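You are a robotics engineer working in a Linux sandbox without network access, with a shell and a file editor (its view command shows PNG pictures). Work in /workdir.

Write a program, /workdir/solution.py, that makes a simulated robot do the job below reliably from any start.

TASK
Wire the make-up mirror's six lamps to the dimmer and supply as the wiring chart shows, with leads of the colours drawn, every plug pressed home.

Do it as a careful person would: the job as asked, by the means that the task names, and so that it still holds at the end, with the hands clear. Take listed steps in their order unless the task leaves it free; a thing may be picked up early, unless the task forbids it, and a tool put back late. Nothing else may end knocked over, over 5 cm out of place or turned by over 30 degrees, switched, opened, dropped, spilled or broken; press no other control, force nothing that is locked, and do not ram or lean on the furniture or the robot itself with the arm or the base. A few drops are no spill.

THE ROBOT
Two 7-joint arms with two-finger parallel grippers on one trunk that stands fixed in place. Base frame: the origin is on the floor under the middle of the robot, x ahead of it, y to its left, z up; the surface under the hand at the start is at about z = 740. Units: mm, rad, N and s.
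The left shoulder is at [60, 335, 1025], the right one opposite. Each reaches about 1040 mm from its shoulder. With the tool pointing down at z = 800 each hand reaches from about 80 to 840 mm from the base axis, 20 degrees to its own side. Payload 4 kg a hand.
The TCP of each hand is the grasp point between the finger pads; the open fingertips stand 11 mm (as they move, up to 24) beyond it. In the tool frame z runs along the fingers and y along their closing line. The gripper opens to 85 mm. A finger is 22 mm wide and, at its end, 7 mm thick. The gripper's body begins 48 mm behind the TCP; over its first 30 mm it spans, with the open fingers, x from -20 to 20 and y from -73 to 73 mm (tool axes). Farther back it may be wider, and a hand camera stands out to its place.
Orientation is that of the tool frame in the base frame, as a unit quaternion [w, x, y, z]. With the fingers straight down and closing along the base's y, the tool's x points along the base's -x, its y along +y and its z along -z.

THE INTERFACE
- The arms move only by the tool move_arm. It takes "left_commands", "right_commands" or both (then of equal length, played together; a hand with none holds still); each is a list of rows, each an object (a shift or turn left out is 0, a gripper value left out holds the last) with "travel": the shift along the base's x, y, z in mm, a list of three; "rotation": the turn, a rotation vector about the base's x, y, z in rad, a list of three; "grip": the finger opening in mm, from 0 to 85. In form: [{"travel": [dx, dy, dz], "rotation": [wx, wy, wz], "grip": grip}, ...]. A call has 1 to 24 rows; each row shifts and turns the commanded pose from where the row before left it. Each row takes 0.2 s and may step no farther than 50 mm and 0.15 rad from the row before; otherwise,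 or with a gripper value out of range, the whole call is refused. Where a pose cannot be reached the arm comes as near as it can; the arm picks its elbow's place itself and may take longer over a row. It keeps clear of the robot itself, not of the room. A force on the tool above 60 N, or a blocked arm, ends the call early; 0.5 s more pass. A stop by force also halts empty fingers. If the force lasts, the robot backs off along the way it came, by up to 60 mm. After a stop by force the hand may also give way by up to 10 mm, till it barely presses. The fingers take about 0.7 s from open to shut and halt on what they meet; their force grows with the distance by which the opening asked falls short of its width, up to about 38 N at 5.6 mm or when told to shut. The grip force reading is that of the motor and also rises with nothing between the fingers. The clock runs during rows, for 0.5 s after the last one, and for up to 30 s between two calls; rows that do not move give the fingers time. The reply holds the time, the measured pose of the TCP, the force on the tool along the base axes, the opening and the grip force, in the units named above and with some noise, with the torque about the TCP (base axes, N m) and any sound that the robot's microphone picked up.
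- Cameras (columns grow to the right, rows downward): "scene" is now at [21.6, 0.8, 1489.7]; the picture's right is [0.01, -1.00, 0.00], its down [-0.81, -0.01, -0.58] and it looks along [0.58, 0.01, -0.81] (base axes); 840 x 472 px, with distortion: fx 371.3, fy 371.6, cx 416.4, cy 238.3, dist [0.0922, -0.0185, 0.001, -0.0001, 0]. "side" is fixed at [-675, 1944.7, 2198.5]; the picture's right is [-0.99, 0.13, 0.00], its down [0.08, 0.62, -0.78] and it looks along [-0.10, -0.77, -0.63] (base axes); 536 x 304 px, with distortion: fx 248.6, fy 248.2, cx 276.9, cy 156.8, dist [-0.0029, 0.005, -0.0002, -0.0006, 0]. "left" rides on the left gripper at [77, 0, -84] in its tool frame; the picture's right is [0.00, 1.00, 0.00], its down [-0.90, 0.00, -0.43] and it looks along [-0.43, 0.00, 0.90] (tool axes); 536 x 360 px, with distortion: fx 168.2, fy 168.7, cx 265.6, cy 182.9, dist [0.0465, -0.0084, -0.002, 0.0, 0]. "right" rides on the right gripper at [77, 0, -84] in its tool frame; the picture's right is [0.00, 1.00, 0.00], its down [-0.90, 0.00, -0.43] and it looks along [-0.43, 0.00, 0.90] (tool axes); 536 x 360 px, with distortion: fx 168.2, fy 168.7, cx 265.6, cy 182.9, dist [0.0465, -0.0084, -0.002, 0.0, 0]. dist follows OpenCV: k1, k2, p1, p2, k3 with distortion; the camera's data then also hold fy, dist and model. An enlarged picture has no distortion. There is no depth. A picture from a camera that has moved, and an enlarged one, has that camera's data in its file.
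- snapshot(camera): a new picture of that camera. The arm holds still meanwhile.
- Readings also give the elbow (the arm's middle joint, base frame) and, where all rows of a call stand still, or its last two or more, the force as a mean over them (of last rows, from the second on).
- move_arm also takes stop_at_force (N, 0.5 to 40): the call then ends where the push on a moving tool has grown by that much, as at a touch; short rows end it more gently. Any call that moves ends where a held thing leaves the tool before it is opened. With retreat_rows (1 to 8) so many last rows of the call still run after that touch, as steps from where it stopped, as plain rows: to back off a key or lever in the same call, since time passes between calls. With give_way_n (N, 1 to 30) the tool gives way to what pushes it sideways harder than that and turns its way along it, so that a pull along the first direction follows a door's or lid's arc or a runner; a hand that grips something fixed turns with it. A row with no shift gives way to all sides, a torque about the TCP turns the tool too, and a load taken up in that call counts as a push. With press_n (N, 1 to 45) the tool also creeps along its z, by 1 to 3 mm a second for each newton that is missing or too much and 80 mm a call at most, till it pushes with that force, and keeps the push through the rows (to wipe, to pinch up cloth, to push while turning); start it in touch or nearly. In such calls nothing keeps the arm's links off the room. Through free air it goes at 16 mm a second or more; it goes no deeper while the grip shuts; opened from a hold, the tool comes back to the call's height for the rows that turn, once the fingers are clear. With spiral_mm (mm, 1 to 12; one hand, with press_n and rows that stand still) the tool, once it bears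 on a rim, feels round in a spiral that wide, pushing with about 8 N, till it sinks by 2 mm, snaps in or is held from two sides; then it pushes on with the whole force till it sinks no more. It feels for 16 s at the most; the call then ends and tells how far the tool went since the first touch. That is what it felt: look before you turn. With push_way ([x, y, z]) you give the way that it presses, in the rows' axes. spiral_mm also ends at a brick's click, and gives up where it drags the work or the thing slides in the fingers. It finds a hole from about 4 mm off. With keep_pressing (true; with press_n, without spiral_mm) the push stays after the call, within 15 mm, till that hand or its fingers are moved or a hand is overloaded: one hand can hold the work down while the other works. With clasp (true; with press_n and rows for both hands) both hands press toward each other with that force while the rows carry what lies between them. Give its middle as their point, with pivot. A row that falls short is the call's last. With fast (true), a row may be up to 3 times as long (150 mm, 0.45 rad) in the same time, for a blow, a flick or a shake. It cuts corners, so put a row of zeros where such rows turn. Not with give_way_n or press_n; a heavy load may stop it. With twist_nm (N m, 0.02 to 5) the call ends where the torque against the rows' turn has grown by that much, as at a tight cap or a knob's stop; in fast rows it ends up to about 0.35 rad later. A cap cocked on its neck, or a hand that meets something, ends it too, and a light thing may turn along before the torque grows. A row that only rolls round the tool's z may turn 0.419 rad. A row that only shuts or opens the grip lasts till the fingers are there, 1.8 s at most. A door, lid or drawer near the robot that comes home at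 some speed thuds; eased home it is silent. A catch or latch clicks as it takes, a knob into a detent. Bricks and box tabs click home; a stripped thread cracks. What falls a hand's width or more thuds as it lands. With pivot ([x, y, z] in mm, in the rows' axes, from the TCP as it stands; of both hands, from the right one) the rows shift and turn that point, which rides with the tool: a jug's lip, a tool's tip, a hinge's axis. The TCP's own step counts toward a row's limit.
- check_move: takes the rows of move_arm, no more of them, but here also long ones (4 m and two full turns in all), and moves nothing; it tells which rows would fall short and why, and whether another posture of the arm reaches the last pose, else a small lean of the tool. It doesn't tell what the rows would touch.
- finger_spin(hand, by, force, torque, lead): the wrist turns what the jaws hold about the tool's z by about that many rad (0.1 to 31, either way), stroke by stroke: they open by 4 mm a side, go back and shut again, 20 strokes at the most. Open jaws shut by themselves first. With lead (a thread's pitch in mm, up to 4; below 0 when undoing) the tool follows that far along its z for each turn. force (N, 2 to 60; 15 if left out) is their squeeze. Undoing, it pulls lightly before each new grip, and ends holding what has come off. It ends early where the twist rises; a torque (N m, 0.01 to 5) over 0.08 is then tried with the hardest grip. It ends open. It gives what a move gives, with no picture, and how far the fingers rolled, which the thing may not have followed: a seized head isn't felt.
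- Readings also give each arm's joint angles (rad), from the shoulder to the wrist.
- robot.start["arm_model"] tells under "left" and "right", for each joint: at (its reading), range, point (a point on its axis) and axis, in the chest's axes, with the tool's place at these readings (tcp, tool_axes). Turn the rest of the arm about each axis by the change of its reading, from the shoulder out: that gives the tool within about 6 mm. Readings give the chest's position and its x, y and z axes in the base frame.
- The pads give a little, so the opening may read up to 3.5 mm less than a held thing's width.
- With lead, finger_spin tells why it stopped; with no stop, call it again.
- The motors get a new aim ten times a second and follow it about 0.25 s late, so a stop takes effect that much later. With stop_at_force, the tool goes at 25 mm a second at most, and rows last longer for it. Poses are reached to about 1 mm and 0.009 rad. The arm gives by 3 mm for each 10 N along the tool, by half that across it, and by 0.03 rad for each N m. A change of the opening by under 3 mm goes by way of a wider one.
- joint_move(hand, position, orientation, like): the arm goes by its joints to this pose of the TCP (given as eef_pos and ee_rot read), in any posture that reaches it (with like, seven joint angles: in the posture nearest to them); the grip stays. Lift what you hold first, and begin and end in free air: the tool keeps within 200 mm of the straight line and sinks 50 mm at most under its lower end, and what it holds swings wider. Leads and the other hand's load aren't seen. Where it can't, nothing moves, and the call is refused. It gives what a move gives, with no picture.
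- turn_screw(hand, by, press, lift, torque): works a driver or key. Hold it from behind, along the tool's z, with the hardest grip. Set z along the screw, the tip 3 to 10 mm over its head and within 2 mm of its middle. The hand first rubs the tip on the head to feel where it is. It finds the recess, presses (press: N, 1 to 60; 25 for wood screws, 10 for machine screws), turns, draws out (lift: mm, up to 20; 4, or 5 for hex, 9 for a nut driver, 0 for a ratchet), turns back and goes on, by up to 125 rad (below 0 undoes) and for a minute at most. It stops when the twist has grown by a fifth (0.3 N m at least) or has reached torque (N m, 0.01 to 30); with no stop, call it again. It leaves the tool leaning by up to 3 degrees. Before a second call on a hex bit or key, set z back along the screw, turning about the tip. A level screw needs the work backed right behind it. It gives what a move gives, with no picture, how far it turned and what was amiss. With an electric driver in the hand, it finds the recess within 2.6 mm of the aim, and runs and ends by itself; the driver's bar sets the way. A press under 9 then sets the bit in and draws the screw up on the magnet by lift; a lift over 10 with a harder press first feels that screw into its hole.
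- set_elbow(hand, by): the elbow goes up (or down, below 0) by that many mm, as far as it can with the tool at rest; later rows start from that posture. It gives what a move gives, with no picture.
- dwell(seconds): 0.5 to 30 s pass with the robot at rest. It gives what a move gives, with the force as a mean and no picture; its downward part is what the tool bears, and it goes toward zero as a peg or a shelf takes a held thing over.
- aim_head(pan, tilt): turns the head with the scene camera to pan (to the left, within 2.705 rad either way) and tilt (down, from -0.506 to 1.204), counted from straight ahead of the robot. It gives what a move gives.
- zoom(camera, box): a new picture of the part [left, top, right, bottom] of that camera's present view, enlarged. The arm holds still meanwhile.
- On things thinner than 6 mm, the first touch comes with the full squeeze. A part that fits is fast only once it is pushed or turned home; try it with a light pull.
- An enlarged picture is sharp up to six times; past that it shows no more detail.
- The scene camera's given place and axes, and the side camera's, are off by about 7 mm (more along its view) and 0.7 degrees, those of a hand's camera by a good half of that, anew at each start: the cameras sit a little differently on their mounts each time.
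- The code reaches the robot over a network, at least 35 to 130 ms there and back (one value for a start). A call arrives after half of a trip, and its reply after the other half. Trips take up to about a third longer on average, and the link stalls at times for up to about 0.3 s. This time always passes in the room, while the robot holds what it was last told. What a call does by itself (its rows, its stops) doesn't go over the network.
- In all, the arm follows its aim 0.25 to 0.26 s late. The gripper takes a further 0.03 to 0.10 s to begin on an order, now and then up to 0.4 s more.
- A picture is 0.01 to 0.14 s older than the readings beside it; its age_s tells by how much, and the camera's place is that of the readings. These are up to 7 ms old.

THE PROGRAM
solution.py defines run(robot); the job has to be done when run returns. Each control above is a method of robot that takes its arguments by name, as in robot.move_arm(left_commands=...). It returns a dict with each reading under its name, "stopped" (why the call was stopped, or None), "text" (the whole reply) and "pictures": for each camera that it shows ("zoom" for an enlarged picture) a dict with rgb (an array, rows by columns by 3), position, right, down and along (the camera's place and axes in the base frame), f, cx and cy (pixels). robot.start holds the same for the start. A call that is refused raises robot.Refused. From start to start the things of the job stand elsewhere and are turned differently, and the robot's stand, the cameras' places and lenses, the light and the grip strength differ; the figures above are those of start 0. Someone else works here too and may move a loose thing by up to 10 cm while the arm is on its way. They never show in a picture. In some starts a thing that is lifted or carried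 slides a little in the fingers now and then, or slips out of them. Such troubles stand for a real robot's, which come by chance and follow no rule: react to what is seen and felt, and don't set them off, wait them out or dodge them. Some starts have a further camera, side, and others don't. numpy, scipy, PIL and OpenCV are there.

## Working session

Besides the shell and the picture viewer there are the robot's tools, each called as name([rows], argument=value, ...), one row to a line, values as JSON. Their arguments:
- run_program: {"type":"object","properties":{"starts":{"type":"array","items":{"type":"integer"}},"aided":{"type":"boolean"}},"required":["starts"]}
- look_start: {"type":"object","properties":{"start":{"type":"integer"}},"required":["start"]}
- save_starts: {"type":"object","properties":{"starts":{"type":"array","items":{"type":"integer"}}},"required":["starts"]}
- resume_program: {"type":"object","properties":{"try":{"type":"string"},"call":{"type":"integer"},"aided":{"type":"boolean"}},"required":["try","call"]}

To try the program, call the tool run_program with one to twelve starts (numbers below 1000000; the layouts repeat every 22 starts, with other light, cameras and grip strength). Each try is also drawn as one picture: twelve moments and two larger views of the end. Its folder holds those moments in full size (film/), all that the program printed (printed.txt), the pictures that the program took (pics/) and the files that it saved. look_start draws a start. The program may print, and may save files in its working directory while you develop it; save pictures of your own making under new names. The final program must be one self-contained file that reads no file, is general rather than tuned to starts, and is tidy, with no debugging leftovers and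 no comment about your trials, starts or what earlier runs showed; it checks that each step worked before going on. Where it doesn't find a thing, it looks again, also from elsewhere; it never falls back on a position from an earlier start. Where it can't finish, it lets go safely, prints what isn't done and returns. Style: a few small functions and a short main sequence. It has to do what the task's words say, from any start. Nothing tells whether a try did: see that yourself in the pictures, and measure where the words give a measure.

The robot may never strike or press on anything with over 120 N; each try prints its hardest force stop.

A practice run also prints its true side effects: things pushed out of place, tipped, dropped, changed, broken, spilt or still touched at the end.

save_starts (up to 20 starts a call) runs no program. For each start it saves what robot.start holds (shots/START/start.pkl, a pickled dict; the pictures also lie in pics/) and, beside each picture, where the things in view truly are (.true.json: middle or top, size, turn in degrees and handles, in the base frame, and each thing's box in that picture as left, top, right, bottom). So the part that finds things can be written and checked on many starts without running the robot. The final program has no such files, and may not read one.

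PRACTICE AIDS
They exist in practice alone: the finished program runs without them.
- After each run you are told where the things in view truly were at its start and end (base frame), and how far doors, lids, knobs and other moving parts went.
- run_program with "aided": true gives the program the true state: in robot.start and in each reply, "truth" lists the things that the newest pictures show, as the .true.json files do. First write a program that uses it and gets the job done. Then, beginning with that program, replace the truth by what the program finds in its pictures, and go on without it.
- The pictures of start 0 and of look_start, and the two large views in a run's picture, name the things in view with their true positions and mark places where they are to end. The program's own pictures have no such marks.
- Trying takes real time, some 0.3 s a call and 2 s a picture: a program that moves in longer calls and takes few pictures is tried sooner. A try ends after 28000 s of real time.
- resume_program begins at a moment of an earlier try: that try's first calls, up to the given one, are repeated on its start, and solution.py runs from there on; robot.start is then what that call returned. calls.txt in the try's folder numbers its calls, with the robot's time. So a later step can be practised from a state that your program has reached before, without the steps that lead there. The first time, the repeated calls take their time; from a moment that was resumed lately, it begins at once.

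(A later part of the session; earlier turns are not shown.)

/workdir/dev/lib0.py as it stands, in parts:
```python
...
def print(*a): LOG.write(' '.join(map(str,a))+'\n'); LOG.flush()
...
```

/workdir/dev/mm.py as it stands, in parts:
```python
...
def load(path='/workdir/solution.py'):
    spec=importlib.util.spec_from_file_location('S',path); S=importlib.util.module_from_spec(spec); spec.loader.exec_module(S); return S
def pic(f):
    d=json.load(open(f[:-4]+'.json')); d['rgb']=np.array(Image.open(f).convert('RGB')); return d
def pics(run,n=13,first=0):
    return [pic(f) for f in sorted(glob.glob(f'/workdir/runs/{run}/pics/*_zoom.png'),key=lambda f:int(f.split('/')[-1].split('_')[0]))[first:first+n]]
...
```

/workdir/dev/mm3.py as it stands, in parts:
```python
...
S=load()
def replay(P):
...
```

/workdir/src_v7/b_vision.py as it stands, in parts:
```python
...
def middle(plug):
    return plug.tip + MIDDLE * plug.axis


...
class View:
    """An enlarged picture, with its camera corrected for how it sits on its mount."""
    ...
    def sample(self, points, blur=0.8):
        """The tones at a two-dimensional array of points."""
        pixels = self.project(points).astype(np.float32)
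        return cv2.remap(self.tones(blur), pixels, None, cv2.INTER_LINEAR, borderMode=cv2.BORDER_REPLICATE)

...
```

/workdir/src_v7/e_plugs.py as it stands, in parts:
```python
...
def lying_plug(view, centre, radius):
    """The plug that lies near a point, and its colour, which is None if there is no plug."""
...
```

run_program(starts=[2000,2001,2002,2003,2004,2005,2006,2007,2008,2009,2010])

```text
start 2000: the program ran to its end; ended at 1814 s after 1098 calls; force stops 0; side effects: none; picture: runs/051_start2000/film.png
truly, at the start (base frame, mm): red link lead middle [730.0, 374.0, 743.0]; red barrel plug middle [690.0, 309.0, 745.0], turned -21.0 degrees; red barrel plug middle [733.0, 298.0, 745.0], turned 173.0 degrees; blue link lead middle [582.0, 413.0, 742.0]; blue barrel plug middle [595.0, 318.0, 745.0], turned 22.0 degrees; blue barrel plug middle [636.0, 334.0, 745.0], turned -159.0 degrees; white link lead middle [354.0, 326.0, 743.0]; white barrel plug middle [362.0, 255.0, 745.0], turned 19.0 degrees; white barrel plug middle [402.0, 273.0, 745.0], turned -150.0 degrees; white link lead middle [375.0, -212.0, 743.0]; white barrel plug middle [330.0, -158.0, 745.0], turned 26.0 degrees; white barrel plug middle [370.0, -141.0, 745.0], turned -163.0 degrees; white link lead middle [496.0, -346.0, 743.0]; white barrel plug middle [474.0, -278.0, 745.0], turned 4.0 degrees; white barrel plug middle [518.0, -279.0, 745.0], turned 175.0 degrees; white link lead middle [572.0, -372.0, 743.0]
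truly, at the end (base frame, mm): red link lead middle [730.0, 374.0, 743.0]; red barrel plug middle [690.0, 309.0, 745.0], turned -21.0 degrees; red barrel plug middle [733.0, 298.0, 745.0], turned 173.0 degrees; blue link lead middle [582.0, 413.0, 742.0]; blue barrel plug middle [595.0, 318.0, 745.0], turned 22.0 degrees; blue barrel plug middle [636.0, 334.0, 745.0], turned -159.0 degrees; white link lead middle [354.0, 326.0, 743.0]; white barrel plug middle [362.0, 255.0, 745.0], turned 19.0 degrees; white barrel plug middle [402.0, 273.0, 745.0], turned -150.0 degrees; white link lead middle [711.0, -99.0, 851.0]; white barrel plug middle [698.0, -115.0, 786.0], turned -167.0 degrees; white barrel plug middle [698.0, -70.0, 786.0], turned 150.0 degrees; white link lead middle [712.0, 24.0, 849.0]; white barrel plug middle [698.0, 10.0, 786.0], turned 165.0 degrees; white barrel plug middle [698.0, 55.0, 786.0], turned 136.0 degrees; white link lead middle [512.0, 25.0, 849.0]
immer IN: the plug isn't where it lay
Setback from supply OUT to dimmer IN: the plug isn't where it lay
Setback from supply OUT to dimmer IN: the plug isn't where it lay
Setback from supply OUT to dimmer IN: the plug isn't where it lay
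Setback from supply OUT to dimmer IN: the plug isn't where it lay
Setback from supply OUT to dimmer IN: the plug isn't where it lay
Setback from supply OUT to dimmer IN: the plug isn't where it lay
Setback from dimmer OUT to 1 IN: the plug isn't where it lay
Setback from dimmer OUT to 1 IN: the plug isn't where it lay
Setback from dimmer OUT to 1 IN: the plug isn't where it lay
Setback from dimmer OUT to 1 IN: the plug isn't where it lay
Setback from dimmer OUT to 1 IN: the plug isn't where it lay
Setback from dimmer OUT to 1 IN: the plug isn't where it lay
Setback from dimmer OUT to 1 IN: the plug isn't where it lay
Setback from dimmer OUT to 1 IN: the plug isn't where it lay
Setback from 3 OUT to 4 IN: the plug isn't where it lay
Setback from 3 OUT to 4 IN: the plug isn't where it lay
Setback from 3 OUT to 4 IN: the plug isn't where it lay
Setback from 3 OUT to 4 IN: the plug isn't where it lay
Setback from 3 OUT to 4 IN: the plug isn't where it lay
Setback from 3 OUT to 4 IN: the plug isn't where it lay
Setback from 3 OUT to 4 IN: the plug isn't where it lay
Setback from 3 OUT to 4 IN: the plug isn't where it lay
Setback from supply OUT to dimmer IN: the plug isn't where it lay
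Setback from supply OUT to dimmer IN: the plug isn't where it lay
Setback from supply OUT to dimmer IN: the plug isn't where it lay
Setback from supply OUT to dimmer IN: the plug isn't where it lay
Setback from supply OUT to dimmer IN: the plug isn't where it lay
Setback from supply OUT to dimmer IN: the plug isn't where it lay
Setback from supply OUT to dimmer IN: the plug isn't where it lay
Setback from supply OUT to dimmer IN: the plug isn't where it lay
Setback from dimmer OUT to 1 IN: the plug isn't where it lay
Setback from dimmer OUT to 1 IN: the plug isn't where it lay
Setback from dimmer OUT to 1 IN: the plug isn't where it lay
Setback from dimmer OUT to 1 IN: the plug isn't where it lay
Setback from dimmer OUT to 1 IN: the plug isn't where it lay
Setback from dimmer OUT to 1 IN: the plug isn't where it lay
Setback from dimmer OUT to 1 IN: the plug isn't where it lay
Setback from dimmer OUT to 1 IN: the plug isn't where it lay
Not done: blue lead from 3 OUT to 4 IN, red lead from supply OUT to dimmer IN, white lead from dimmer OUT to 1 IN

start 2001: the program ran to its end; ended at 834 s after 459 calls; force stops 0; side effects: none; picture: runs/051_start2001/film.png
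truly, at the start (base frame, mm): red link lead middle [781.0, 434.0, 743.0]; red barrel plug middle [740.0, 370.0, 745.0], turned -21.0 degrees; red barrel plug middle [782.0, 358.0, 745.0], turned 172.0 degrees; blue link lead middle [635.0, 482.0, 742.0]; blue barrel plug middle [576.0, 406.0, 745.0], turned -24.0 degrees; blue barrel plug middle [616.0, 388.0, 745.0], turned 155.0 degrees; white link lead middle [405.0, 321.0, 743.0]; white barrel plug middle [390.0, 251.0, 745.0], turned 2.0 degrees; white barrel plug middle [434.0, 256.0, 745.0], turned -168.0 degrees; white link lead middle [442.0, -288.0, 743.0]; white barrel plug middle [386.0, -244.0, 745.0], turned 38.0 degrees; white barrel plug middle [422.0, -220.0, 745.0], turned -151.0 degrees; white link lead middle [581.0, -330.0, 743.0]; white barrel plug middle [541.0, -271.0, 745.0], turned 20.0 degrees; white barrel plug middle [583.0, -258.0, 745.0], turned -169.0 degrees; white link lead middle [643.0, -298.0, 743.0]
truly, at the end (base frame, mm): red link lead middle [617.0, 304.0, 842.0]; red barrel plug middle [598.0, 275.0, 786.0], turned -75.0 degrees; red barrel plug middle [658.0, 276.0, 786.0], turned 75.0 degrees; blue link lead middle [605.0, -118.0, 827.0]; blue barrel plug middle [498.0, -145.0, 786.0], turned 103.0 degrees; blue barrel plug middle [698.0, -145.0, 786.0], turned -121.0 degrees; white link lead middle [716.0, 89.0, 849.0]; white barrel plug middle [698.0, 106.0, 786.0], turned 164.0 degrees; white barrel plug middle [698.0, 60.0, 786.0], turned -169.0 degrees; white link lead middle [712.0, -49.0, 850.0]; white barrel plug middle [698.0, -66.0, 786.0], turned -163.0 degrees; white barrel plug middle [698.0, -20.0, 786.0], turned 146.0 degrees; white link lead middle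 [512.0, 74.0, 849.0]; white barrel plug middle [498.0, 60.0, 786.0], turned -163.0 degrees; white barrel plug middle [498.0, 105.0, 786.0], turned 150.0 degrees; white link lead middle [508.0, -53.0, 849.0]
All seven leads are plugged in.

start 2002: the program ran to its end; ended at 788 s after 453 calls; force stops 0; side effects: none; picture: runs/051_start2002/film.png
truly, at the start (base frame, mm): red link lead middle [781.0, 303.0, 743.0]; red barrel plug middle [744.0, 236.0, 745.0], turned -17.0 degrees; red barrel plug middle [787.0, 227.0, 745.0], turned 176.0 degrees; blue link lead middle [613.0, 367.0, 742.0]; blue barrel plug middle [578.0, 278.0, 745.0], turned -8.0 degrees; blue barrel plug middle [622.0, 272.0, 745.0], turned 171.0 degrees; white link lead middle [412.0, 252.0, 743.0]; white barrel plug middle [361.0, 203.0, 745.0], turned -33.0 degrees; white barrel plug middle [399.0, 182.0, 745.0], turned 157.0 degrees; white link lead middle [421.0, -347.0, 743.0]; white barrel plug middle [395.0, -280.0, 745.0], turned 7.0 degrees; white barrel plug middle [439.0, -278.0, 745.0], turned 178.0 degrees; white link lead middle [564.0, -404.0, 743.0]; white barrel plug middle [518.0, -350.0, 745.0], turned 27.0 degrees; white barrel plug middle [558.0, -333.0, 745.0], turned -162.0 degrees; white link lead middle [657.0, -440.0, 743.0]
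truly, at the end (base frame, mm): red link lead middle [616.0, 202.0, 841.0]; red barrel plug middle [598.0, 175.0, 786.0], turned -75.0 degrees; red barrel plug middle [658.0, 175.0, 786.0], turned 78.0 degrees; blue link lead middle [603.0, -218.0, 824.0]; blue barrel plug middle [498.0, -245.0, 786.0], turned 90.0 degrees; blue barrel plug middle [698.0, -245.0, 786.0], turned -108.0 degrees; white link lead middle [715.0, -135.0, 849.0]; white barrel plug middle [698.0, -120.0, 786.0], turned 165.0 degrees; white barrel plug middle [698.0, -164.0, 786.0], turned -155.0 degrees; white link lead middle [710.0, -26.0, 850.0]; white barrel plug middle [698.0, -40.0, 786.0], turned 165.0 degrees; white barrel plug middle [698.0, 5.0, 786.0], turned 138.0 degrees; white link lead middle [511.0, -28.0, 846.0]; white barrel plug middle [498.0, -40.0, 786.0], turned -167.0 degrees; white barrel plug middle [498.0, 5.0, 786.0], turned 164.0 degrees; white link lead middle [508.0, -153.0, 848.0]
All seven leads are plugged in.

start 2003: the program ran to its end; ended at 826 s after 452 calls; force stops 0; side effects: none; picture: runs/051_start2003/film.png
truly, at the start (base frame, mm): red link lead middle [823.0, 344.0, 743.0]; red barrel plug middle [775.0, 284.0, 745.0], turned -27.0 degrees; red barrel plug middle [816.0, 268.0, 745.0], turned 166.0 degrees; blue link lead middle [633.0, 431.0, 742.0]; blue barrel plug middle [615.0, 337.0, 745.0], turned 3.0 degrees; blue barrel plug middle [659.0, 339.0, 745.0], turned -178.0 degrees; white link lead middle [472.0, 391.0, 743.0]; white barrel plug middle [462.0, 320.0, 745.0], turned 6.0 degrees; white barrel plug middle [505.0, 328.0, 745.0], turned -164.0 degrees; white link lead middle [412.0, -265.0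, 743.0]; white barrel plug middle [379.0, -201.0, 745.0], turned 13.0 degrees; white barrel plug middle [423.0, -194.0, 745.0], turned -176.0 degrees; white link lead middle [551.0, -338.0, 743.0]; white barrel plug middle [527.0, -270.0, 745.0], turned 6.0 degrees; white barrel plug middle [571.0, -269.0, 745.0], turned 176.0 degrees; white link lead middle [621.0, -392.0, 743.0]
truly, at the end (base frame, mm): red link lead middle [638.0, 225.0, 855.0]; red barrel plug middle [658.0, 225.0, 786.0], turned 158.0 degrees; red barrel plug middle [598.0, 225.0, 786.0], turned -139.0 degrees; blue link lead middle [602.0, -166.0, 824.0]; blue barrel plug middle [498.0, -195.0, 786.0], turned 100.0 degrees; blue barrel plug middle [698.0, -194.0, 786.0], turned -109.0 degrees; white link lead middle [716.0, 37.0, 848.0]; white barrel plug middle [698.0, 55.0, 786.0], turned 163.0 degrees; white barrel plug middle [698.0, 10.0, 786.0], turned -166.0 degrees; white link lead middle [711.0, -98.0, 851.0]; white barrel plug middle [698.0, -115.0, 786.0], turned -163.0 degrees; white barrel plug middle [698.0, -70.0, 786.0], turned 148.0 degrees; white link lead middle [514.0, 26.0, 848.0]; white barrel plug middle [498.0, 10.0, 786.0], turned -142.0 degrees; white barrel plug middle [498.0, 55.0, 786.0], turned 134.0 degrees; white link lead middle [509.0, -100.0, 850.0]
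All seven leads are plugged in.

start 2004: the program ran to its end; ended at 770 s after 433 calls; force stops 0; side effects: none; picture: runs/051_start2004/film.png
truly, at the start (base frame, mm): red link lead middle [784.0, 400.0, 743.0]; red barrel plug middle [736.0, 341.0, 745.0], turned -28.0 degrees; red barrel plug middle [777.0, 324.0, 745.0], turned 166.0 degrees; blue link lead middle [664.0, 444.0, 742.0]; blue barrel plug middle [631.0, 354.0, 745.0], turned -7.0 degrees; blue barrel plug middle [675.0, 349.0, 745.0], turned 172.0 degrees; white link lead middle [494.0, 413.0, 743.0]; white barrel plug middle [491.0, 341.0, 745.0], turned 11.0 degrees; white barrel plug middle [534.0, 353.0, 745.0], turned -159.0 degrees; white link lead middle [387.0, -297.0, 743.0]; white barrel plug middle [382.0, -226.0, 745.0], turned -10.0 degrees; white barrel plug middle [424.0, -237.0, 745.0], turned 161.0 degrees; white link lead middle [544.0, -372.0, 743.0]; white barrel plug middle [527.0, -303.0, 745.0], turned 0.0 degrees; white barrel plug middle [571.0, -306.0, 745.0], turned 171.0 degrees; white link lead middle [665.0, -383.0, 743.0]
truly, at the end (base frame, mm): red link lead middle [690.0, 225.0, 855.0]; red barrel plug middle [708.0, 226.0, 786.0], turned 159.0 degrees; red barrel plug middle [648.0, 225.0, 786.0], turned -132.0 degrees; blue link lead middle [654.0, -166.0, 824.0]; blue barrel plug middle [548.0, -195.0, 786.0], turned 102.0 degrees; blue barrel plug middle [748.0, -195.0, 786.0], turned -123.0 degrees; white link lead middle [765.0, 38.0, 849.0]; white barrel plug middle [748.0, 56.0, 786.0], turned 161.0 degrees; white barrel plug middle [748.0, 10.0, 786.0], turned 176.0 degrees; white link lead middle [761.0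, -98.0, 851.0]; white barrel plug middle [748.0, -115.0, 786.0], turned -164.0 degrees; white barrel plug middle [748.0, -70.0, 786.0], turned 154.0 degrees; white link lead middle [561.0, 26.0, 850.0]; white barrel plug middle [548.0, 10.0, 786.0], turned -165.0 degrees; white barrel plug middle [548.0, 55.0, 786.0], turned 148.0 degrees; white link lead middle [559.0, -101.0, 849.0]
All seven leads are plugged in.

start 2005: the program ran to its end; ended at 868 s after 483 calls; force stops 0; side effects: none; picture: runs/051_start2005/film.png
truly, at the start (base frame, mm): red link lead middle [826.0, 347.0, 743.0]; red barrel plug middle [808.0, 273.0, 745.0], turned -2.0 degrees; red barrel plug middle [852.0, 276.0, 745.0], turned -168.0 degrees; blue link lead middle [575.0, 488.0, 742.0]; blue barrel plug middle [549.0, 396.0, 745.0], turned -2.0 degrees; blue barrel plug middle [593.0, 394.0, 745.0], turned 177.0 degrees; white link lead middle [410.0, 427.0, 743.0]; white barrel plug middle [413.0, 356.0, 745.0], turned 16.0 degrees; white barrel plug middle [454.0, 371.0, 745.0], turned -154.0 degrees; white link lead middle [396.0, -217.0, 743.0]; white barrel plug middle [341.0, -171.0, 745.0], turned 37.0 degrees; white barrel plug middle [378.0, -148.0, 745.0], turned -153.0 degrees; white link lead middle [505.0, -294.0, 743.0]; white barrel plug middle [493.0, -224.0, 745.0], turned -4.0 degrees; white barrel plug middle [536.0, -230.0, 745.0], turned 167.0 degrees; white link lead middle [633.0, -291.0, 743.0]
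truly, at the end (base frame, mm): red link lead middle [639.0, 279.0, 855.0]; red barrel plug middle [658.0, 275.0, 786.0], turned 164.0 degrees; red barrel plug middle [598.0, 275.0, 786.0], turned -149.0 degrees; blue link lead middle [598.0, -169.0, 838.0]; blue barrel plug middle [698.0, -146.0, 786.0], turned -90.0 degrees; blue barrel plug middle [498.0, -145.0, 786.0], turned 134.0 degrees; white link lead middle [708.0, 93.0, 850.0]; white barrel plug middle [698.0, 105.0, 786.0], turned 161.0 degrees; white barrel plug middle [698.0, 60.0, 786.0], turned 167.0 degrees; white link lead middle [709.0, -50.0, 851.0]; white barrel plug middle [698.0, -66.0, 786.0], turned -165.0 degrees; white barrel plug middle [698.0, -20.0, 786.0], turned 151.0 degrees; white link lead middle [512.0, 76.0, 849.0]; white barrel plug middle [498.0, 60.0, 786.0], turned -164.0 degrees; white barrel plug middle [498.0, 105.0, 786.0], turned 146.0 degrees; white link lead middle [505.0, -47.0, 851.0]
Setback from 6 IN to 5 OUT: stopped in row 8 (left hand): the held thing left the tool; the commanded pose is now the measured one
All seven leads are plugged in.

start 2006: the program ran to its end; ended at 806 s after 435 calls; force stops 0; side effects: none; picture: runs/051_start2006/film.png
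truly, at the start (base frame, mm): red link lead middle [787.0, 277.0, 743.0]; red barrel plug middle [744.0, 214.0, 745.0], turned -23.0 degrees; red barrel plug middle [786.0, 201.0, 745.0], turned 170.0 degrees; blue link lead middle [634.0, 338.0, 742.0]; blue barrel plug middle [613.0, 244.0, 745.0], turned 1.0 degrees; blue barrel plug middle [657.0, 245.0, 745.0], turned 180.0 degrees; white link lead middle [428.0, 233.0, 743.0]; white barrel plug middle [430.0, 162.0, 745.0], turned 16.0 degrees; white barrel plug middle [472.0, 177.0, 745.0], turned -154.0 degrees; white link lead middle [475.0, -397.0, 743.0]; white barrel plug middle [438.0, -336.0, 745.0], turned 17.0 degrees; white barrel plug middle [481.0, -326.0, 745.0], turned -173.0 degrees; white link lead middle [547.0, -438.0, 743.0]; white barrel plug middle [533.0, -368.0, 745.0], turned -3.0 degrees; white barrel plug middle [577.0, -374.0, 745.0], turned 168.0 degrees; white link lead middle [694.0, -469.0, 743.0]
truly, at the end (base frame, mm): red link lead middle [691.0, 121.0, 854.0]; red barrel plug middle [708.0, 125.0, 786.0], turned 158.0 degrees; red barrel plug middle [648.0, 125.0, 786.0], turned -136.0 degrees; blue link lead middle [654.0, -263.0, 826.0]; blue barrel plug middle [548.0, -295.0, 786.0], turned 115.0 degrees; blue barrel plug middle [748.0, -295.0, 786.0], turned -118.0 degrees; white link lead middle [766.0, -64.0, 849.0]; white barrel plug middle [748.0, -45.0, 786.0], turned 162.0 degrees; white barrel plug middle [748.0, -90.0, 786.0], turned 170.0 degrees; white link lead middle [762.0, -198.0, 851.0]; white barrel plug middle [748.0, -215.0, 786.0], turned -165.0 degrees; white barrel plug middle [748.0, -170.0, 786.0], turned 169.0 degrees; white link lead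 middle [562.0, -74.0, 850.0]; white barrel plug middle [548.0, -90.0, 786.0], turned -164.0 degrees; white barrel plug middle [548.0, -45.0, 786.0], turned 155.0 degrees; white link lead middle [559.0, -198.0, 849.0]
All seven leads are plugged in.

start 2007: the program ran to its end; ended at 786 s after 448 calls; force stops 0; side effects: none; picture: runs/051_start2007/film.png
truly, at the start (base frame, mm): red link lead middle [717.0, 410.0, 743.0]; red barrel plug middle [718.0, 334.0, 745.0], turned 12.0 degrees; red barrel plug middle [760.0, 347.0, 745.0], turned -155.0 degrees; blue link lead middle [642.0, 444.0, 742.0]; blue barrel plug middle [622.0, 350.0, 745.0], turned 2.0 degrees; blue barrel plug middle [666.0, 351.0, 745.0], turned -179.0 degrees; white link lead middle [450.0, 356.0, 743.0]; white barrel plug middle [453.0, 285.0, 745.0], turned 16.0 degrees; white barrel plug middle [494.0, 300.0, 745.0], turned -154.0 degrees; white link lead middle [448.0, -369.0, 743.0]; white barrel plug middle [454.0, -298.0, 745.0], turned -18.0 degrees; white barrel plug middle [494.0, -315.0, 745.0], turned 152.0 degrees; white link lead middle [576.0, -350.0, 743.0]; white barrel plug middle [570.0, -278.0, 745.0], turned -9.0 degrees; white barrel plug middle [613.0, -288.0, 745.0], turned 162.0 degrees; white link lead middle [711.0, -351.0, 743.0]
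truly, at the end (base frame, mm): red link lead middle [692.0, 223.0, 853.0]; red barrel plug middle [708.0, 225.0, 786.0], turned 159.0 degrees; red barrel plug middle [648.0, 225.0, 786.0], turned -105.0 degrees; blue link lead middle [652.0, -168.0, 824.0]; blue barrel plug middle [548.0, -195.0, 786.0], turned 91.0 degrees; blue barrel plug middle [748.0, -195.0, 786.0], turned -106.0 degrees; white link lead middle [764.0, 37.0, 850.0]; white barrel plug middle [748.0, 55.0, 786.0], turned 168.0 degrees; white barrel plug middle [748.0, 10.0, 786.0], turned 178.0 degrees; white link lead middle [762.0, -98.0, 850.0]; white barrel plug middle [748.0, -115.0, 786.0], turned -166.0 degrees; white barrel plug middle [748.0, -70.0, 786.0], turned 156.0 degrees; white link lead middle [563.0, 25.0, 848.0]; white barrel plug middle [548.0, 10.0, 786.0], turned -157.0 degrees; white barrel plug middle [548.0, 55.0, 786.0], turned 136.0 degrees; white link lead middle [559.0, -103.0, 849.0]
All seven leads are plugged in.

start 2008: the program ran to its end; ended at 832 s after 442 calls; force stops 0; side effects: none; picture: runs/051_start2008/film.png
truly, at the start (base frame, mm): red link lead middle [761.0, 384.0, 743.0]; red barrel plug middle [746.0, 310.0, 745.0], turned -1.0 degrees; red barrel plug middle [789.0, 314.0, 745.0], turned -166.0 degrees; blue link lead middle [594.0, 417.0, 742.0]; blue barrel plug middle [612.0, 323.0, 745.0], turned 24.0 degrees; blue barrel plug middle [652.0, 341.0, 745.0], turned -157.0 degrees; white link lead middle [373.0, 309.0, 743.0]; white barrel plug middle [394.0, 241.0, 745.0], turned 31.0 degrees; white barrel plug middle [430.0, 266.0, 745.0], turned -139.0 degrees; white link lead middle [427.0, -369.0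, 743.0]; white barrel plug middle [401.0, -303.0, 745.0], turned 8.0 degrees; white barrel plug middle [445.0, -300.0, 745.0], turned 178.0 degrees; white link lead middle [577.0, -392.0, 743.0]; white barrel plug middle [535.0, -334.0, 745.0], turned -174.0 degrees; white barrel plug middle [577.0, -320.0, 745.0], turned 24.0 degrees; white link lead middle [626.0, -342.0, 745.0]
truly, at the end (base frame, mm): red link lead middle [616.0, 253.0, 842.0]; red barrel plug middle [598.0, 225.0, 786.0], turned -76.0 degrees; red barrel plug middle [657.0, 226.0, 786.0], turned 76.0 degrees; blue link lead middle [603.0, -167.0, 825.0]; blue barrel plug middle [498.0, -195.0, 786.0], turned 103.0 degrees; blue barrel plug middle [698.0, -195.0, 786.0], turned -116.0 degrees; white link lead middle [715.0, 38.0, 849.0]; white barrel plug middle [698.0, 55.0, 786.0], turned 165.0 degrees; white barrel plug middle [698.0, 10.0, 786.0], turned -178.0 degrees; white link lead middle [711.0, -98.0, 851.0]; white barrel plug middle [698.0, -115.0, 786.0], turned -161.0 degrees; white barrel plug middle [698.0, -70.0, 786.0], turned 149.0 degrees; white link lead middle [511.0, 25.0, 849.0]; white barrel plug middle [498.0, 10.0, 786.0], turned -163.0 degrees; white barrel plug middle [498.0, 55.0, 786.0], turned 147.0 degrees; white link lead middle [509.0, -101.0, 848.0]
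All seven leads are plugged in.

start 2009: the program ran to its end; ended at 860 s after 470 calls; force stops 0; side effects: none; picture: runs/051_start2009/film.png
truly, at the start (base frame, mm): red link lead middle [721.0, 441.0, 743.0]; red barrel plug middle [715.0, 365.0, 745.0], turned 7.0 degrees; red barrel plug middle [758.0, 375.0, 745.0], turned -159.0 degrees; blue link lead middle [655.0, 455.0, 742.0]; blue barrel plug middle [613.0, 369.0, 745.0], turned -13.0 degrees; blue barrel plug middle [656.0, 359.0, 745.0], turned 167.0 degrees; white link lead middle [490.0, 467.0, 743.0]; white barrel plug middle [496.0, 396.0, 745.0], turned 18.0 degrees; white barrel plug middle [536.0, 413.0, 745.0], turned -152.0 degrees; white link lead middle [460.0, -295.0, 743.0]; white barrel plug middle [433.0, -229.0, 745.0], turned 8.0 degrees; white barrel plug middle [477.0, -226.0, 745.0], turned 179.0 degrees; white link lead middle [535.0, -343.0, 743.0]; white barrel plug middle [532.0, -272.0, 745.0], turned -11.0 degrees; white barrel plug middle [575.0, -284.0, 745.0], turned 159.0 degrees; white link lead middle [651.0, -342.0, 743.0]
truly, at the end (base frame, mm): red link lead middle [640.0, 274.0, 855.0]; red barrel plug middle [658.0, 275.0, 786.0], turned 162.0 degrees; red barrel plug middle [598.0, 275.0, 786.0], turned -137.0 degrees; blue link lead middle [603.0, -117.0, 825.0]; blue barrel plug middle [498.0, -145.0, 786.0], turned 101.0 degrees; blue barrel plug middle [698.0, -145.0, 786.0], turned -114.0 degrees; white link lead middle [713.0, 87.0, 850.0]; white barrel plug middle [698.0, 105.0, 786.0], turned 166.0 degrees; white barrel plug middle [698.0, 60.0, 786.0], turned 176.0 degrees; white link lead middle [713.0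, -48.0, 850.0]; white barrel plug middle [698.0, -65.0, 786.0], turned -162.0 degrees; white barrel plug middle [698.0, -20.0, 786.0], turned 145.0 degrees; white link lead middle [511.0, 76.0, 849.0]; white barrel plug middle [498.0, 60.0, 786.0], turned -163.0 degrees; white barrel plug middle [498.0, 105.0, 786.0], turned 140.0 degrees; white link lead middle [509.0, -53.0, 848.0]
Setback from 5 IN to 4 OUT: stopped in row 9 (right hand): the held thing left the tool; the commanded pose is now the measured one
All seven leads are plugged in.

start 2010: the program ran to its end; ended at 818 s after 451 calls; force stops 0; side effects: none; picture: runs/051_start2010/film.png
truly, at the start (base frame, mm): red link lead middle [745.0, 498.0, 743.0]; red barrel plug middle [742.0, 422.0, 745.0], turned 9.0 degrees; red barrel plug middle [785.0, 433.0, 745.0], turned -157.0 degrees; blue link lead middle [652.0, 490.0, 742.0]; blue barrel plug middle [648.0, 395.0, 745.0], turned 11.0 degrees; blue barrel plug middle [691.0, 403.0, 745.0], turned -170.0 degrees; white link lead middle [449.0, 399.0, 743.0]; white barrel plug middle [432.0, 330.0, 745.0], turned 0.0 degrees; white barrel plug middle [476.0, 333.0, 745.0], turned -170.0 degrees; white link lead middle [437.0, -192.0, 743.0]; white barrel plug middle [438.0, -121.0, 745.0], turned -15.0 degrees; white barrel plug middle [480.0, -135.0, 745.0], turned 156.0 degrees; white link lead middle [573.0, -282.0, 743.0]; white barrel plug middle [576.0, -211.0, 745.0], turned -16.0 degrees; white barrel plug middle [617.0, -226.0, 745.0], turned 154.0 degrees; white link lead middle [671.0, -242.0, 743.0]
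truly, at the end (base frame, mm): red link lead middle [689.0, 326.0, 855.0]; red barrel plug middle [708.0, 325.0, 786.0], turned 155.0 degrees; red barrel plug middle [648.0, 325.0, 786.0], turned -148.0 degrees; blue link lead middle [655.0, -65.0, 824.0]; blue barrel plug middle [549.0, -94.0, 786.0], turned 102.0 degrees; blue barrel plug middle [748.0, -95.0, 786.0], turned -120.0 degrees; white link lead middle [763.0, 14.0, 850.0]; white barrel plug middle [748.0, 30.0, 786.0], turned 162.0 degrees; white barrel plug middle [748.0, -15.0, 786.0], turned -153.0 degrees; white link lead middle [761.0, 126.0, 850.0]; white barrel plug middle [748.0, 110.0, 786.0], turned 163.0 degrees; white barrel plug middle [748.0, 155.0, 786.0], turned 157.0 degrees; white link lead middle [562.0, 126.0, 849.0]; white barrel plug middle [548.0, 110.0, 786.0], turned -165.0 degrees; white barrel plug middle [548.0, 156.0, 786.0], turned 141.0 degrees; white link lead middle [560.0, -3.0, 846.0]
All seven leads are plugged in.
```

```bash
cd /workdir; head -12 runs/051_start2000/printed.txt; ls runs/051_start2000/pics | wc -l; ls runs/051_start2000/pics | grep png | sed -n '1,90p' | tr '\n' ' '; cat dev/cp.py; cat dev/fin.py; cat dev/lib0.py | head -40
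```

```text
Setback from 5 IN to 4 OUT: the plug isn't where it lay
Setback from 6 IN to 5 OUT: the plug isn't where it lay
Setback from 3 OUT to 4 IN: the plug isn't where it lay
Setback from 3 OUT to 4 IN: the plug isn't where it lay
Setback from 3 OUT to 4 IN: the plug isn't where it lay
Setback from 3 OUT to 4 IN: the plug isn't where it lay
Setback from 3 OUT to 4 IN: the plug isn't where it lay
Setback from 3 OUT to 4 IN: the plug isn't where it lay
Setback from 3 OUT to 4 IN: the plug isn't where it lay
Setback from 3 OUT to 4 IN: the plug isn't where it lay
Setback from supply OUT to dimmer IN: the plug isn't where it lay
Setback from supply OUT to dimmer IN: the plug isn't where it lay
930
000_left.png 000_right.png 000_scene.png 000_side.png 002_scene.png 006_zoom.png 007_zoom.png 008_zoom.png 011_zoom.png 013_zoom.png 016_zoom.png 018_zoom.png 021_zoom.png 025_zoom.png 027_zoom.png 030_zoom.png 032_zoom.png 035_zoom.png 039_zoom.png 041_zoom.png 042_zoom.png 043_zoom.png 044_zoom.png 050_zoom.png 055_zoom.png 056_zoom.png 057_zoom.png 058_zoom.png 063_zoom.png 076_zoom.png 077_zoom.png 080_zoom.png 081_zoom.png 093_zoom.png 094_zoom.png 096_zoom.png 097_zoom.png 1000_zoom.png 1001_zoom.png 1002_zoom.png 1006_zoom.png 1010_zoom.png 1011_zoom.png 1012_zoom.png 1013_zoom.png 1017_zoom.png 1021_zoom.png 1022_zoom.png 1023_zoom.png 1024_zoom.png 1028_zoom.png 1032_zoom.png 1033_zoom.png 1034_zoom.png 1035_zoom.png 1039_zoom.png 1043_zoom.png 1044_zoom.png 1045_zoom.png 1046_zoom.png 1051_zoom.png 1055_zoom.png 1056_zoom.png 1057_zoom.png 1058_zoom.png 1062_zoom.png 1066_zoom.png 1067_zoom.png 1068_zoom.png 1069_zoom.png 1073_zoom.png 1077_zoom.png 1078_zoom.png 1079_zoom.png 1080_zoom.png 1084_zoom.png 1088_zoom.png 1089_zoom.png 1090_zoom.png 1091_zoom.png 1095_zoom.png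 1099_zoom.png 1100_zoom.png 1102_zoom.png 1103_zoom.png 1107_zoom.png 1111_zoom.png 1112_zoom.png 1113_zoom.png 1114_zoom.png import sys,glob
from PIL import Image,ImageDraw
# cp.py cols width run:call,call ...
cols,W=int(sys.argv[1]),int(sys.argv[2]); H=W*2//3; ims=[]
for a in sys.argv[3:]:
    run,cs=a.split(':'); fs=sorted(glob.glob(f'/workdir/runs/{run}/pics/*_zoom.png'),key=lambda f:int(f.split('/')[-1].split('_')[0]))
    z=[int(l.split()[0]) for l in open(f'/workdir/runs/{run}/calls.txt') if 'zoom' in l]
    for c in map(int,cs.split(',')):
        im=Image.open(fs[z.index(c)]).convert('RGB'); im.thumbnail((W,H)); ImageDraw.Draw(im).text((2,2),f'{run[-3:]} {c}',fill=(255,255,0)); ims.append(im)
sh=Image.new('RGB',(W*cols,H*-(-len(ims)//cols)))
for k,im in enumerate(ims): sh.paste(im,(k%cols*W,k//cols*H))
sh.save('/workdir/v/a.png')
import sys
args=sys.argv[1:]; sys.argv=sys.argv[:1]
import mm; _l=mm.load; mm.load=lambda p='/workdir/clean_v6.py':_l(p)
from mm3 import *
from PIL import ImageDraw
# fin.py px names runs...: the plugs in the last inspection, with the outline of a seated plug
px=float(args[0]); want=args[1].split(','); names=[n for n in S.SOCKETS if n!='6 OUT']; cols=[]
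for run in args[2:]:
    run=os.path.basename(run); m,miss,ns,rig=replay(pics(run)); P=pics(run,10**6)[-14:]; col=[]; pr=[]
    for n,p in zip(names,P):
        s=m.sockets([n])[0]; v=S.View(p,rig.mounts['scene']); seated=S.Plug(s-S.BARREL*S.UP,S.UP); sc,pl=S.match_plug(v,[seated],4,0.25)
        pr.append(v.onto(S.middle(pl),s,(s-v.origin)*(1,1,0))[2]-S.middle(seated)[2])
        if n in want:
            im=Image.fromarray(np.uint8(np.clip((np.exp(v.sample(S.grid(S.middle(seated),(20,16),1/px,v.axes[[1,0]]),0.3))-20)*1.2,0,255)))
            ImageDraw.Draw(im).text((2,2),f"{run.split('start')[1]} {n}",fill=(255,255,0)); col.append(np.array(im))
    print(run,'proud max',round(max(pr),1),names[int(np.argmax(pr))]); cols.append(col)
Image.fromarray(np.hstack([np.vstack(c) for c in cols]) if len(cols)>2 else np.vstack([np.hstack(c) for c in cols])).save('/workdir/v/a.png')
import numpy as np, cv2, pickle, time
from scipy.spatial.transform import Rotation as Rot
Z=np.array([0,0,1.])
def unit(v): v=np.asarray(v,float); return v/np.linalg.norm(v)
def q2R(q): return Rot.from_quat([q[1],q[2],q[3],q[0]]).as_matrix()
def camR(p): 
    M=np.array([p['right'],p['down'],p['along']],float); u,s,v=np.linalg.svd(M); return u@v
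def proj(p,X):
    X=np.atleast_2d(X); c=(X-np.array(p['position']))@camR(p).T
    x,y=c[:,0]/c[:,2],c[:,1]/c[:,2]
    if 'dist' in p:
        k1,k2,p1,p2,k3=p['dist']; r2=x*x+y*y; g=1+k1*r2+k2*r2**2+k3*r2**3
        x,y=x*g+2*p1*x*y+p2*(r2+2*x*x), y*g+p1*(r2+2*y*y)+2*p2*x*y
    return np.c_[p['f']*x+p['cx'],p.get('fy',p['f'])*y+p['cy']]
def ray(p,uv):
    uv=np.atleast_2d(np.array(uv,float))
    K=np.array([[p['f'],0,p['cx']],[0,p.get('fy',p['f']),p['cy']],[0,0,1]])
    n=cv2.undistortPoints(uv[:,None],K,np.array(p.get('dist',np.zeros(5)),float))[:,0]
    d=np.c_[n,np.ones(len(n))]@camR(p)
    return d/np.linalg.norm(d,axis=1)[:,None]
def onz(p,uv,z):
    d=ray(p,uv); o=np.array(p['position']); return o+d*((z-o[2])/d[:,2])[:,None]
def tri(obs):
    A=np.zeros((3,3)); b=np.zeros(3)
    for p,uv in obs:
        d=ray(p,uv)[0]; M=np.eye(3)-np.outer(d,d); A+=M; b+=M@np.array(p['position'])
    return np.linalg.solve(A,b)
LOG=open('log.txt','w')
def print(*a): LOG.write(' '.join(map(str,a))+'\n'); LOG.flush()
class Bot:
    def __init__(s,robot):
        s.r=robot; s.st=dict(robot.start); s.cams=dict(robot.start['pictures'])
        if 'left_eef_pos' not in s.st: s.upd(robot.dwell(seconds=0.5))
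    def upd(s,r):
        s.st.update(r); return r
    def pose(s,h): return np.array(s.st[h+'_eef_pos']),q2R(s.st[h+'_ee_rot'])
    def rows(s,h,rows,**kw):
        for i in range(0,len(rows),24):
            r=s.upd(s.r.move_arm(**{h+'_commands':rows[i:i+24]},**kw))
            if r['stopped']: print('STOP',r['stopped']); break
```

```bash
cd /workdir; python3 - <<'E'
from PIL import Image, ImageDraw
fs=['000_left','000_right','000_scene','050_zoom','063_zoom','1006_zoom','1017_zoom','1051_zoom','013_zoom']
W,H=440,295
sh=Image.new('RGB',(W*3,H*3))
for k,f in enumerate(fs):
    im=Image.open(f'runs/051_start2000/pics/{f}.png').convert('RGB'); im.thumbnail((W,H)); ImageDraw.Draw(im).text((2,2),f,fill=(255,255,0)); sh.paste(im,(k%3*W,k//3*H))
sh.save('v/a.png')
E
cat dev/mm.py dev/mm3.py | head -80
```

```text
import sys,glob,json,importlib.util
import numpy as np
from PIL import Image
def load(path='/workdir/solution.py'):
    spec=importlib.util.spec_from_file_location('S',path); S=importlib.util.module_from_spec(spec); spec.loader.exec_module(S); return S
def pic(f):
    d=json.load(open(f[:-4]+'.json')); d['rgb']=np.array(Image.open(f).convert('RGB')); return d
def pics(run,n=13,first=0):
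    return [pic(f) for f in sorted(glob.glob(f'/workdir/runs/{run}/pics/*_zoom.png'),key=lambda f:int(f.split('/')[-1].split('_')[0]))[first:first+n]]
class R:
    def __init__(s,S): s.mounts={c:np.zeros(6) for c in S.CAMERAS}
if __name__=='__main__':
    np.set_printoptions(precision=2,suppress=True,linewidth=200)
    S=load()
    for run in sys.argv[1:]:
        P=pics(run); rig=R(S)
        mirror=S.find_bulbs(S.View(P[0],np.zeros(6))); print(run,mirror)
        sightings=[]
        cams=['scene']*2+['left']*5+['right']*5
        for k,(c,p) in enumerate(zip(cams,P[1:])):
            v=S.View(p,rig.mounts[c]); rad=36 if k in (0,1,2,7) else 12
            found=S.sight_sockets(v,mirror,rad)
            so=mirror.sockets(); nums=np.flatnonzero(v.shows(so,10)&(S.unit(v.origin-so)[:,2]>0.45))
            sc=np.array([S.hole_scores(v,so[n],rad)[1].max() for n in nums])
            if found: sightings.append((c,p,*found))
            miss=0
            if k>0: mirror,miss=S.adjust(rig,mirror,sightings)
            print(' ',c,len(found[0]) if found else 0,mirror.centre,round(miss,2),rig.mounts[c]*[1,1,1,57,57,57],sc)
from mm import *
import cv2,os
np.set_printoptions(precision=1,suppress=True,linewidth=200)
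S=load()
def replay(P):
    rig=R(S); mirror=S.find_bulbs(S.View(P[0],np.zeros(6)))
    if mirror is None: return None,9,[],rig
    sightings=[];ns=[]
    for k,(c,p) in enumerate(zip(['scene']*2+['left']*5+['right']*5,P[1:])):
        found=S.sight_sockets(S.View(p,rig.mounts[c]),mirror)
        if found: sightings.append((c,p,*found))
        ns.append(len(found[0]) if found else 0)
        if k>0: mirror,miss=S.adjust(rig,mirror,sightings)
    return mirror,miss,ns,rig
def spoil(P,rng):
    out=[];par={}
    for c,p in zip(['scene']*3+['left']*5+['right']*5,P):
        k=1 if c=='scene' else 0.6
        t,r,b,g=par.setdefault(c,(rng.normal(0,1,3)*[5,5,12]*k,rng.normal(0,0.5/57,3)*k,rng.uniform(0.1,0.9),rng.uniform(0.7,1.25)))
        ax=np.array([p[x] for x in('right','down','along')]); q=dict(p)
        q['position']=p['position']+t@ax; q['right'],q['down'],q['along']=S.turn(r)@ax
        q['rgb']=np.uint8(np.clip(cv2.GaussianBlur(p['rgb'].astype('f'),(0,0),b)*g+rng.normal(0,2,p['rgb'].shape),0,255)); out.append(q)
    return out
rng=np.random.default_rng(0)
for run in sys.argv[1:]:
    run=os.path.basename(run); P=pics(run); m,miss,ns,rig=replay(P)
    print(run,m.centre,round(miss,2),ns,'depth',np.array([rig.mounts[c][2] for c in S.CAMERAS]),end=' | ')
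    for _ in range(2):
        m2,miss,ns,_=replay(spoil(P,rng)); print(None if m2 is None else round(np.linalg.norm(m2.centre-m.centre),1),min(ns,default=0),end='; ')
    print(flush=True)
```

View /workdir/v/a.png

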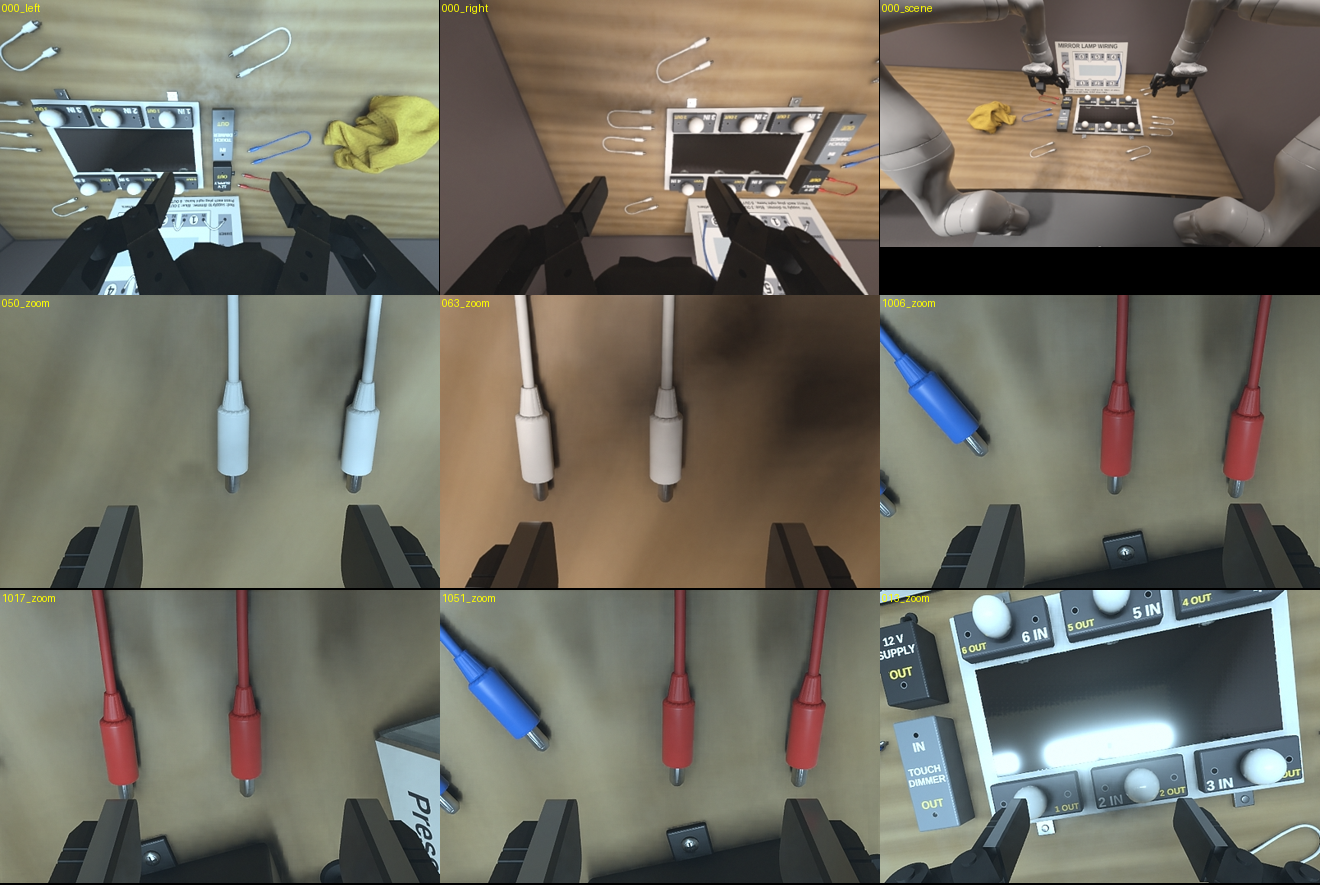

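```bash
cd /workdir/dev; ls ../shots | wc -l; ls ../shots/200 ../shots/200/pics; python3 - <<'E'
import json
t=json.load(open('/workdir/shots/200/pics/000_scene.true.json')) if __import__('os').path.exists('/workdir/shots/200/pics/000_scene.true.json') else None
print(str(t)[:1500])
E
cat > c1.py <<'E'
import sys; sys.argv=sys.argv[:1]
from mm3 import *
np.set_printoptions(precision=2)
run='051_start2000'; m,miss,ns,rig=replay(pics(run))
for f,cam in (('050','left'),('063','right'),('1006','left'),('1017','left')):
    p=pic(f'/workdir/runs/{run}/pics/{f}_zoom.png'); v=S.View(p,rig.mounts[cam])
    h,w=v.rgb.shape[:2]; d=np.r_[(np.array([w,h])/2-v.centre)/v.f,1]@v.axes; c=v.origin+d*(745.5-v.origin[2])/d[2]
    plug,col=S.lying_plug(v,c,12); a=np.cross(S.UP,plug.axis)
    t=v.sample(np.array([[S.middle(plug),S.middle(plug)+10*a,S.middle(plug)-10*a]]))[0]
    print(f,cam,col,'blue-red of body, wood, wood',t[:,2]-t[:,0])
E
python3 c1.py
```

```text
122
../shots/200:
pics
start.pkl

../shots/200/pics:
000_left.json
000_left.png
000_left.true.json
000_right.json
000_right.png
000_right.true.json
000_scene.json
000_scene.png
000_scene.true.json
000_side.json
000_side.png
000_side.true.json
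{'time_s': 0.0, 'things': [{'name': 'red link lead', 'centre': [784.0, 400.0, 743.0], 'corners': [[744.0, 360.0, 745.0], [784.0, 343.0, 745.0], [812.0, 432.0, 742.0], [782.0, 440.0, 742.0]], 'top_z': 745.0, 'box': [281, 152, 311, 172]}, {'name': 'red barrel plug', 'centre': [736.0, 341.0, 745.0], 'size': [11.0, 11.0, 42.0], 'yaw': -28.0, 'tilt': 90, 'foot_top_z': [740.0, 751.0], 'box': [300, 171, 315, 177]}, {'name': 'red barrel plug', 'centre': [777.0, 324.0, 745.0], 'size': [11.0, 11.0, 42.0], 'yaw': 166.0, 'tilt': 90, 'foot_top_z': [740.0, 751.0], 'box': [311, 160, 324, 167]}, {'name': 'blue link lead', 'centre': [664.0, 444.0, 742.0], 'corners': [[634.0, 374.0, 745.0], [677.0, 369.0, 745.0], [687.0, 500.0, 742.0], [656.0, 503.0, 742.0]], 'top_z': 745.0, 'box': [235, 183, 291, 203]}, {'name': 'blue barrel plug', 'centre': [631.0, 354.0, 745.0], 'size': [11.0, 11.0, 42.0], 'yaw': -7.0, 'tilt': 90, 'foot_top_z': [740.0, 751.0], 'box': [284, 202, 301, 207]}, {'name': 'blue barrel plug', 'centre': [675.0, 349.0, 745.0], 'size': [11.0, 11.0, 42.0], 'yaw': 172.0, 'tilt': 90, 'foot_top_z': [740.0, 751.0], 'box': [291, 188, 308, 194]}, {'name': 'white link lead', 'centre': [494.0, 413.0, 743.0], 'corners': [[470.0, 440.0, 742.0], [486.0, 361.0, 745.0], [528.0, 373.0, 745.0], [500.0, 449.0, 742.0]], 'top_z': 745.0, 'box': [233, 237, 273, 260]}, {'name': 'white barrel plug', 'centre': [491.0, 341.0, 745.0], 'size': [11.0, 11.0, 42.0], 'yaw': 11.0, 'tilt': 90, 'foot_top_z': [740.0, 7
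050 left None blue-red of body, wood, wood [ 0.26 -0.08 -0.05]
063 right white blue-red of body, wood, wood [-0.06 -0.42 -0.4 ]
1006 left None blue-red of body, wood, wood [-0.6  -0.07 -0.09]
1017 left None blue-red of body, wood, wood [-0.59 -0.07 -0.1 ]
```

```bash
cd /workdir/dev; cat > c2.py <<'E'
import sys; sys.argv=sys.argv[:1]
from mm3 import *
import pickle
from multiprocessing import Pool
def job(run):
    try:
        P=pics(run)
        if len(P)<13: return None
        m,miss,ns,rig=replay(P)
        if m is None or miss>0.8 or min(ns)==0: return None
        return run,(tuple(m),rig.mounts)
    except Exception as e: return None
runs=[os.path.basename(r) for r in sorted(glob.glob('/workdir/runs/0[345]*_start*')) if os.path.isdir(r+'/pics')]
print(len(runs))
cv2.setNumThreads(1)
with Pool(2) as p: res=dict(r for r in p.map(job,runs) if r)
print(len(res)); pickle.dump(res,open('cals.pkl','wb')); print(list(res))
E
time OMP_NUM_THREADS=1 timeout 560 python3 c2.py
```

```text
90
86
['033_start12', '033_start16', '035_start15', '035_start18', '036_start10', '037_start57', '037_start58', '037_start61', '037_start63', '037_start64', '037_start65', '037_start72', '037_start75', '038_start15', '038_start18', '038_start65', '038_start67', '038_start72', '038_start75', '039_start3', '040_start100', '040_start101', '040_start102', '040_start103', '040_start104', '040_start105', '040_start106', '040_start107', '040_start108', '040_start109', '040_start110', '041_start111', '041_start112', '041_start113', '041_start114', '041_start115', '041_start116', '041_start117', '041_start118', '041_start119', '041_start120', '041_start121', '047_start112', '047_start114', '047_start120', '047_start201', '047_start207', '047_start208', '047_start217', '047_start231', '047_start232',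 '047_start235', '047_start243', '047_start256', '048_start1000', '048_start1001', '048_start1002', '048_start1003', '048_start1004', '048_start1005', '048_start1006', '048_start1007', '048_start1008', '048_start1009', '048_start1010', '049_start1005', '049_start1010', '049_start103', '049_start121', '049_start201', '049_start218', '050_start1005', '050_start103', '050_start121', '050_start218', '051_start2000', '051_start2001', '051_start2002', '051_start2003', '051_start2004', '051_start2005', '051_start2006', '051_start2007', '051_start2008', '051_start2009', '051_start2010']
real	4m53.534s
user	8m40.607s
sys	0m38.551s
```

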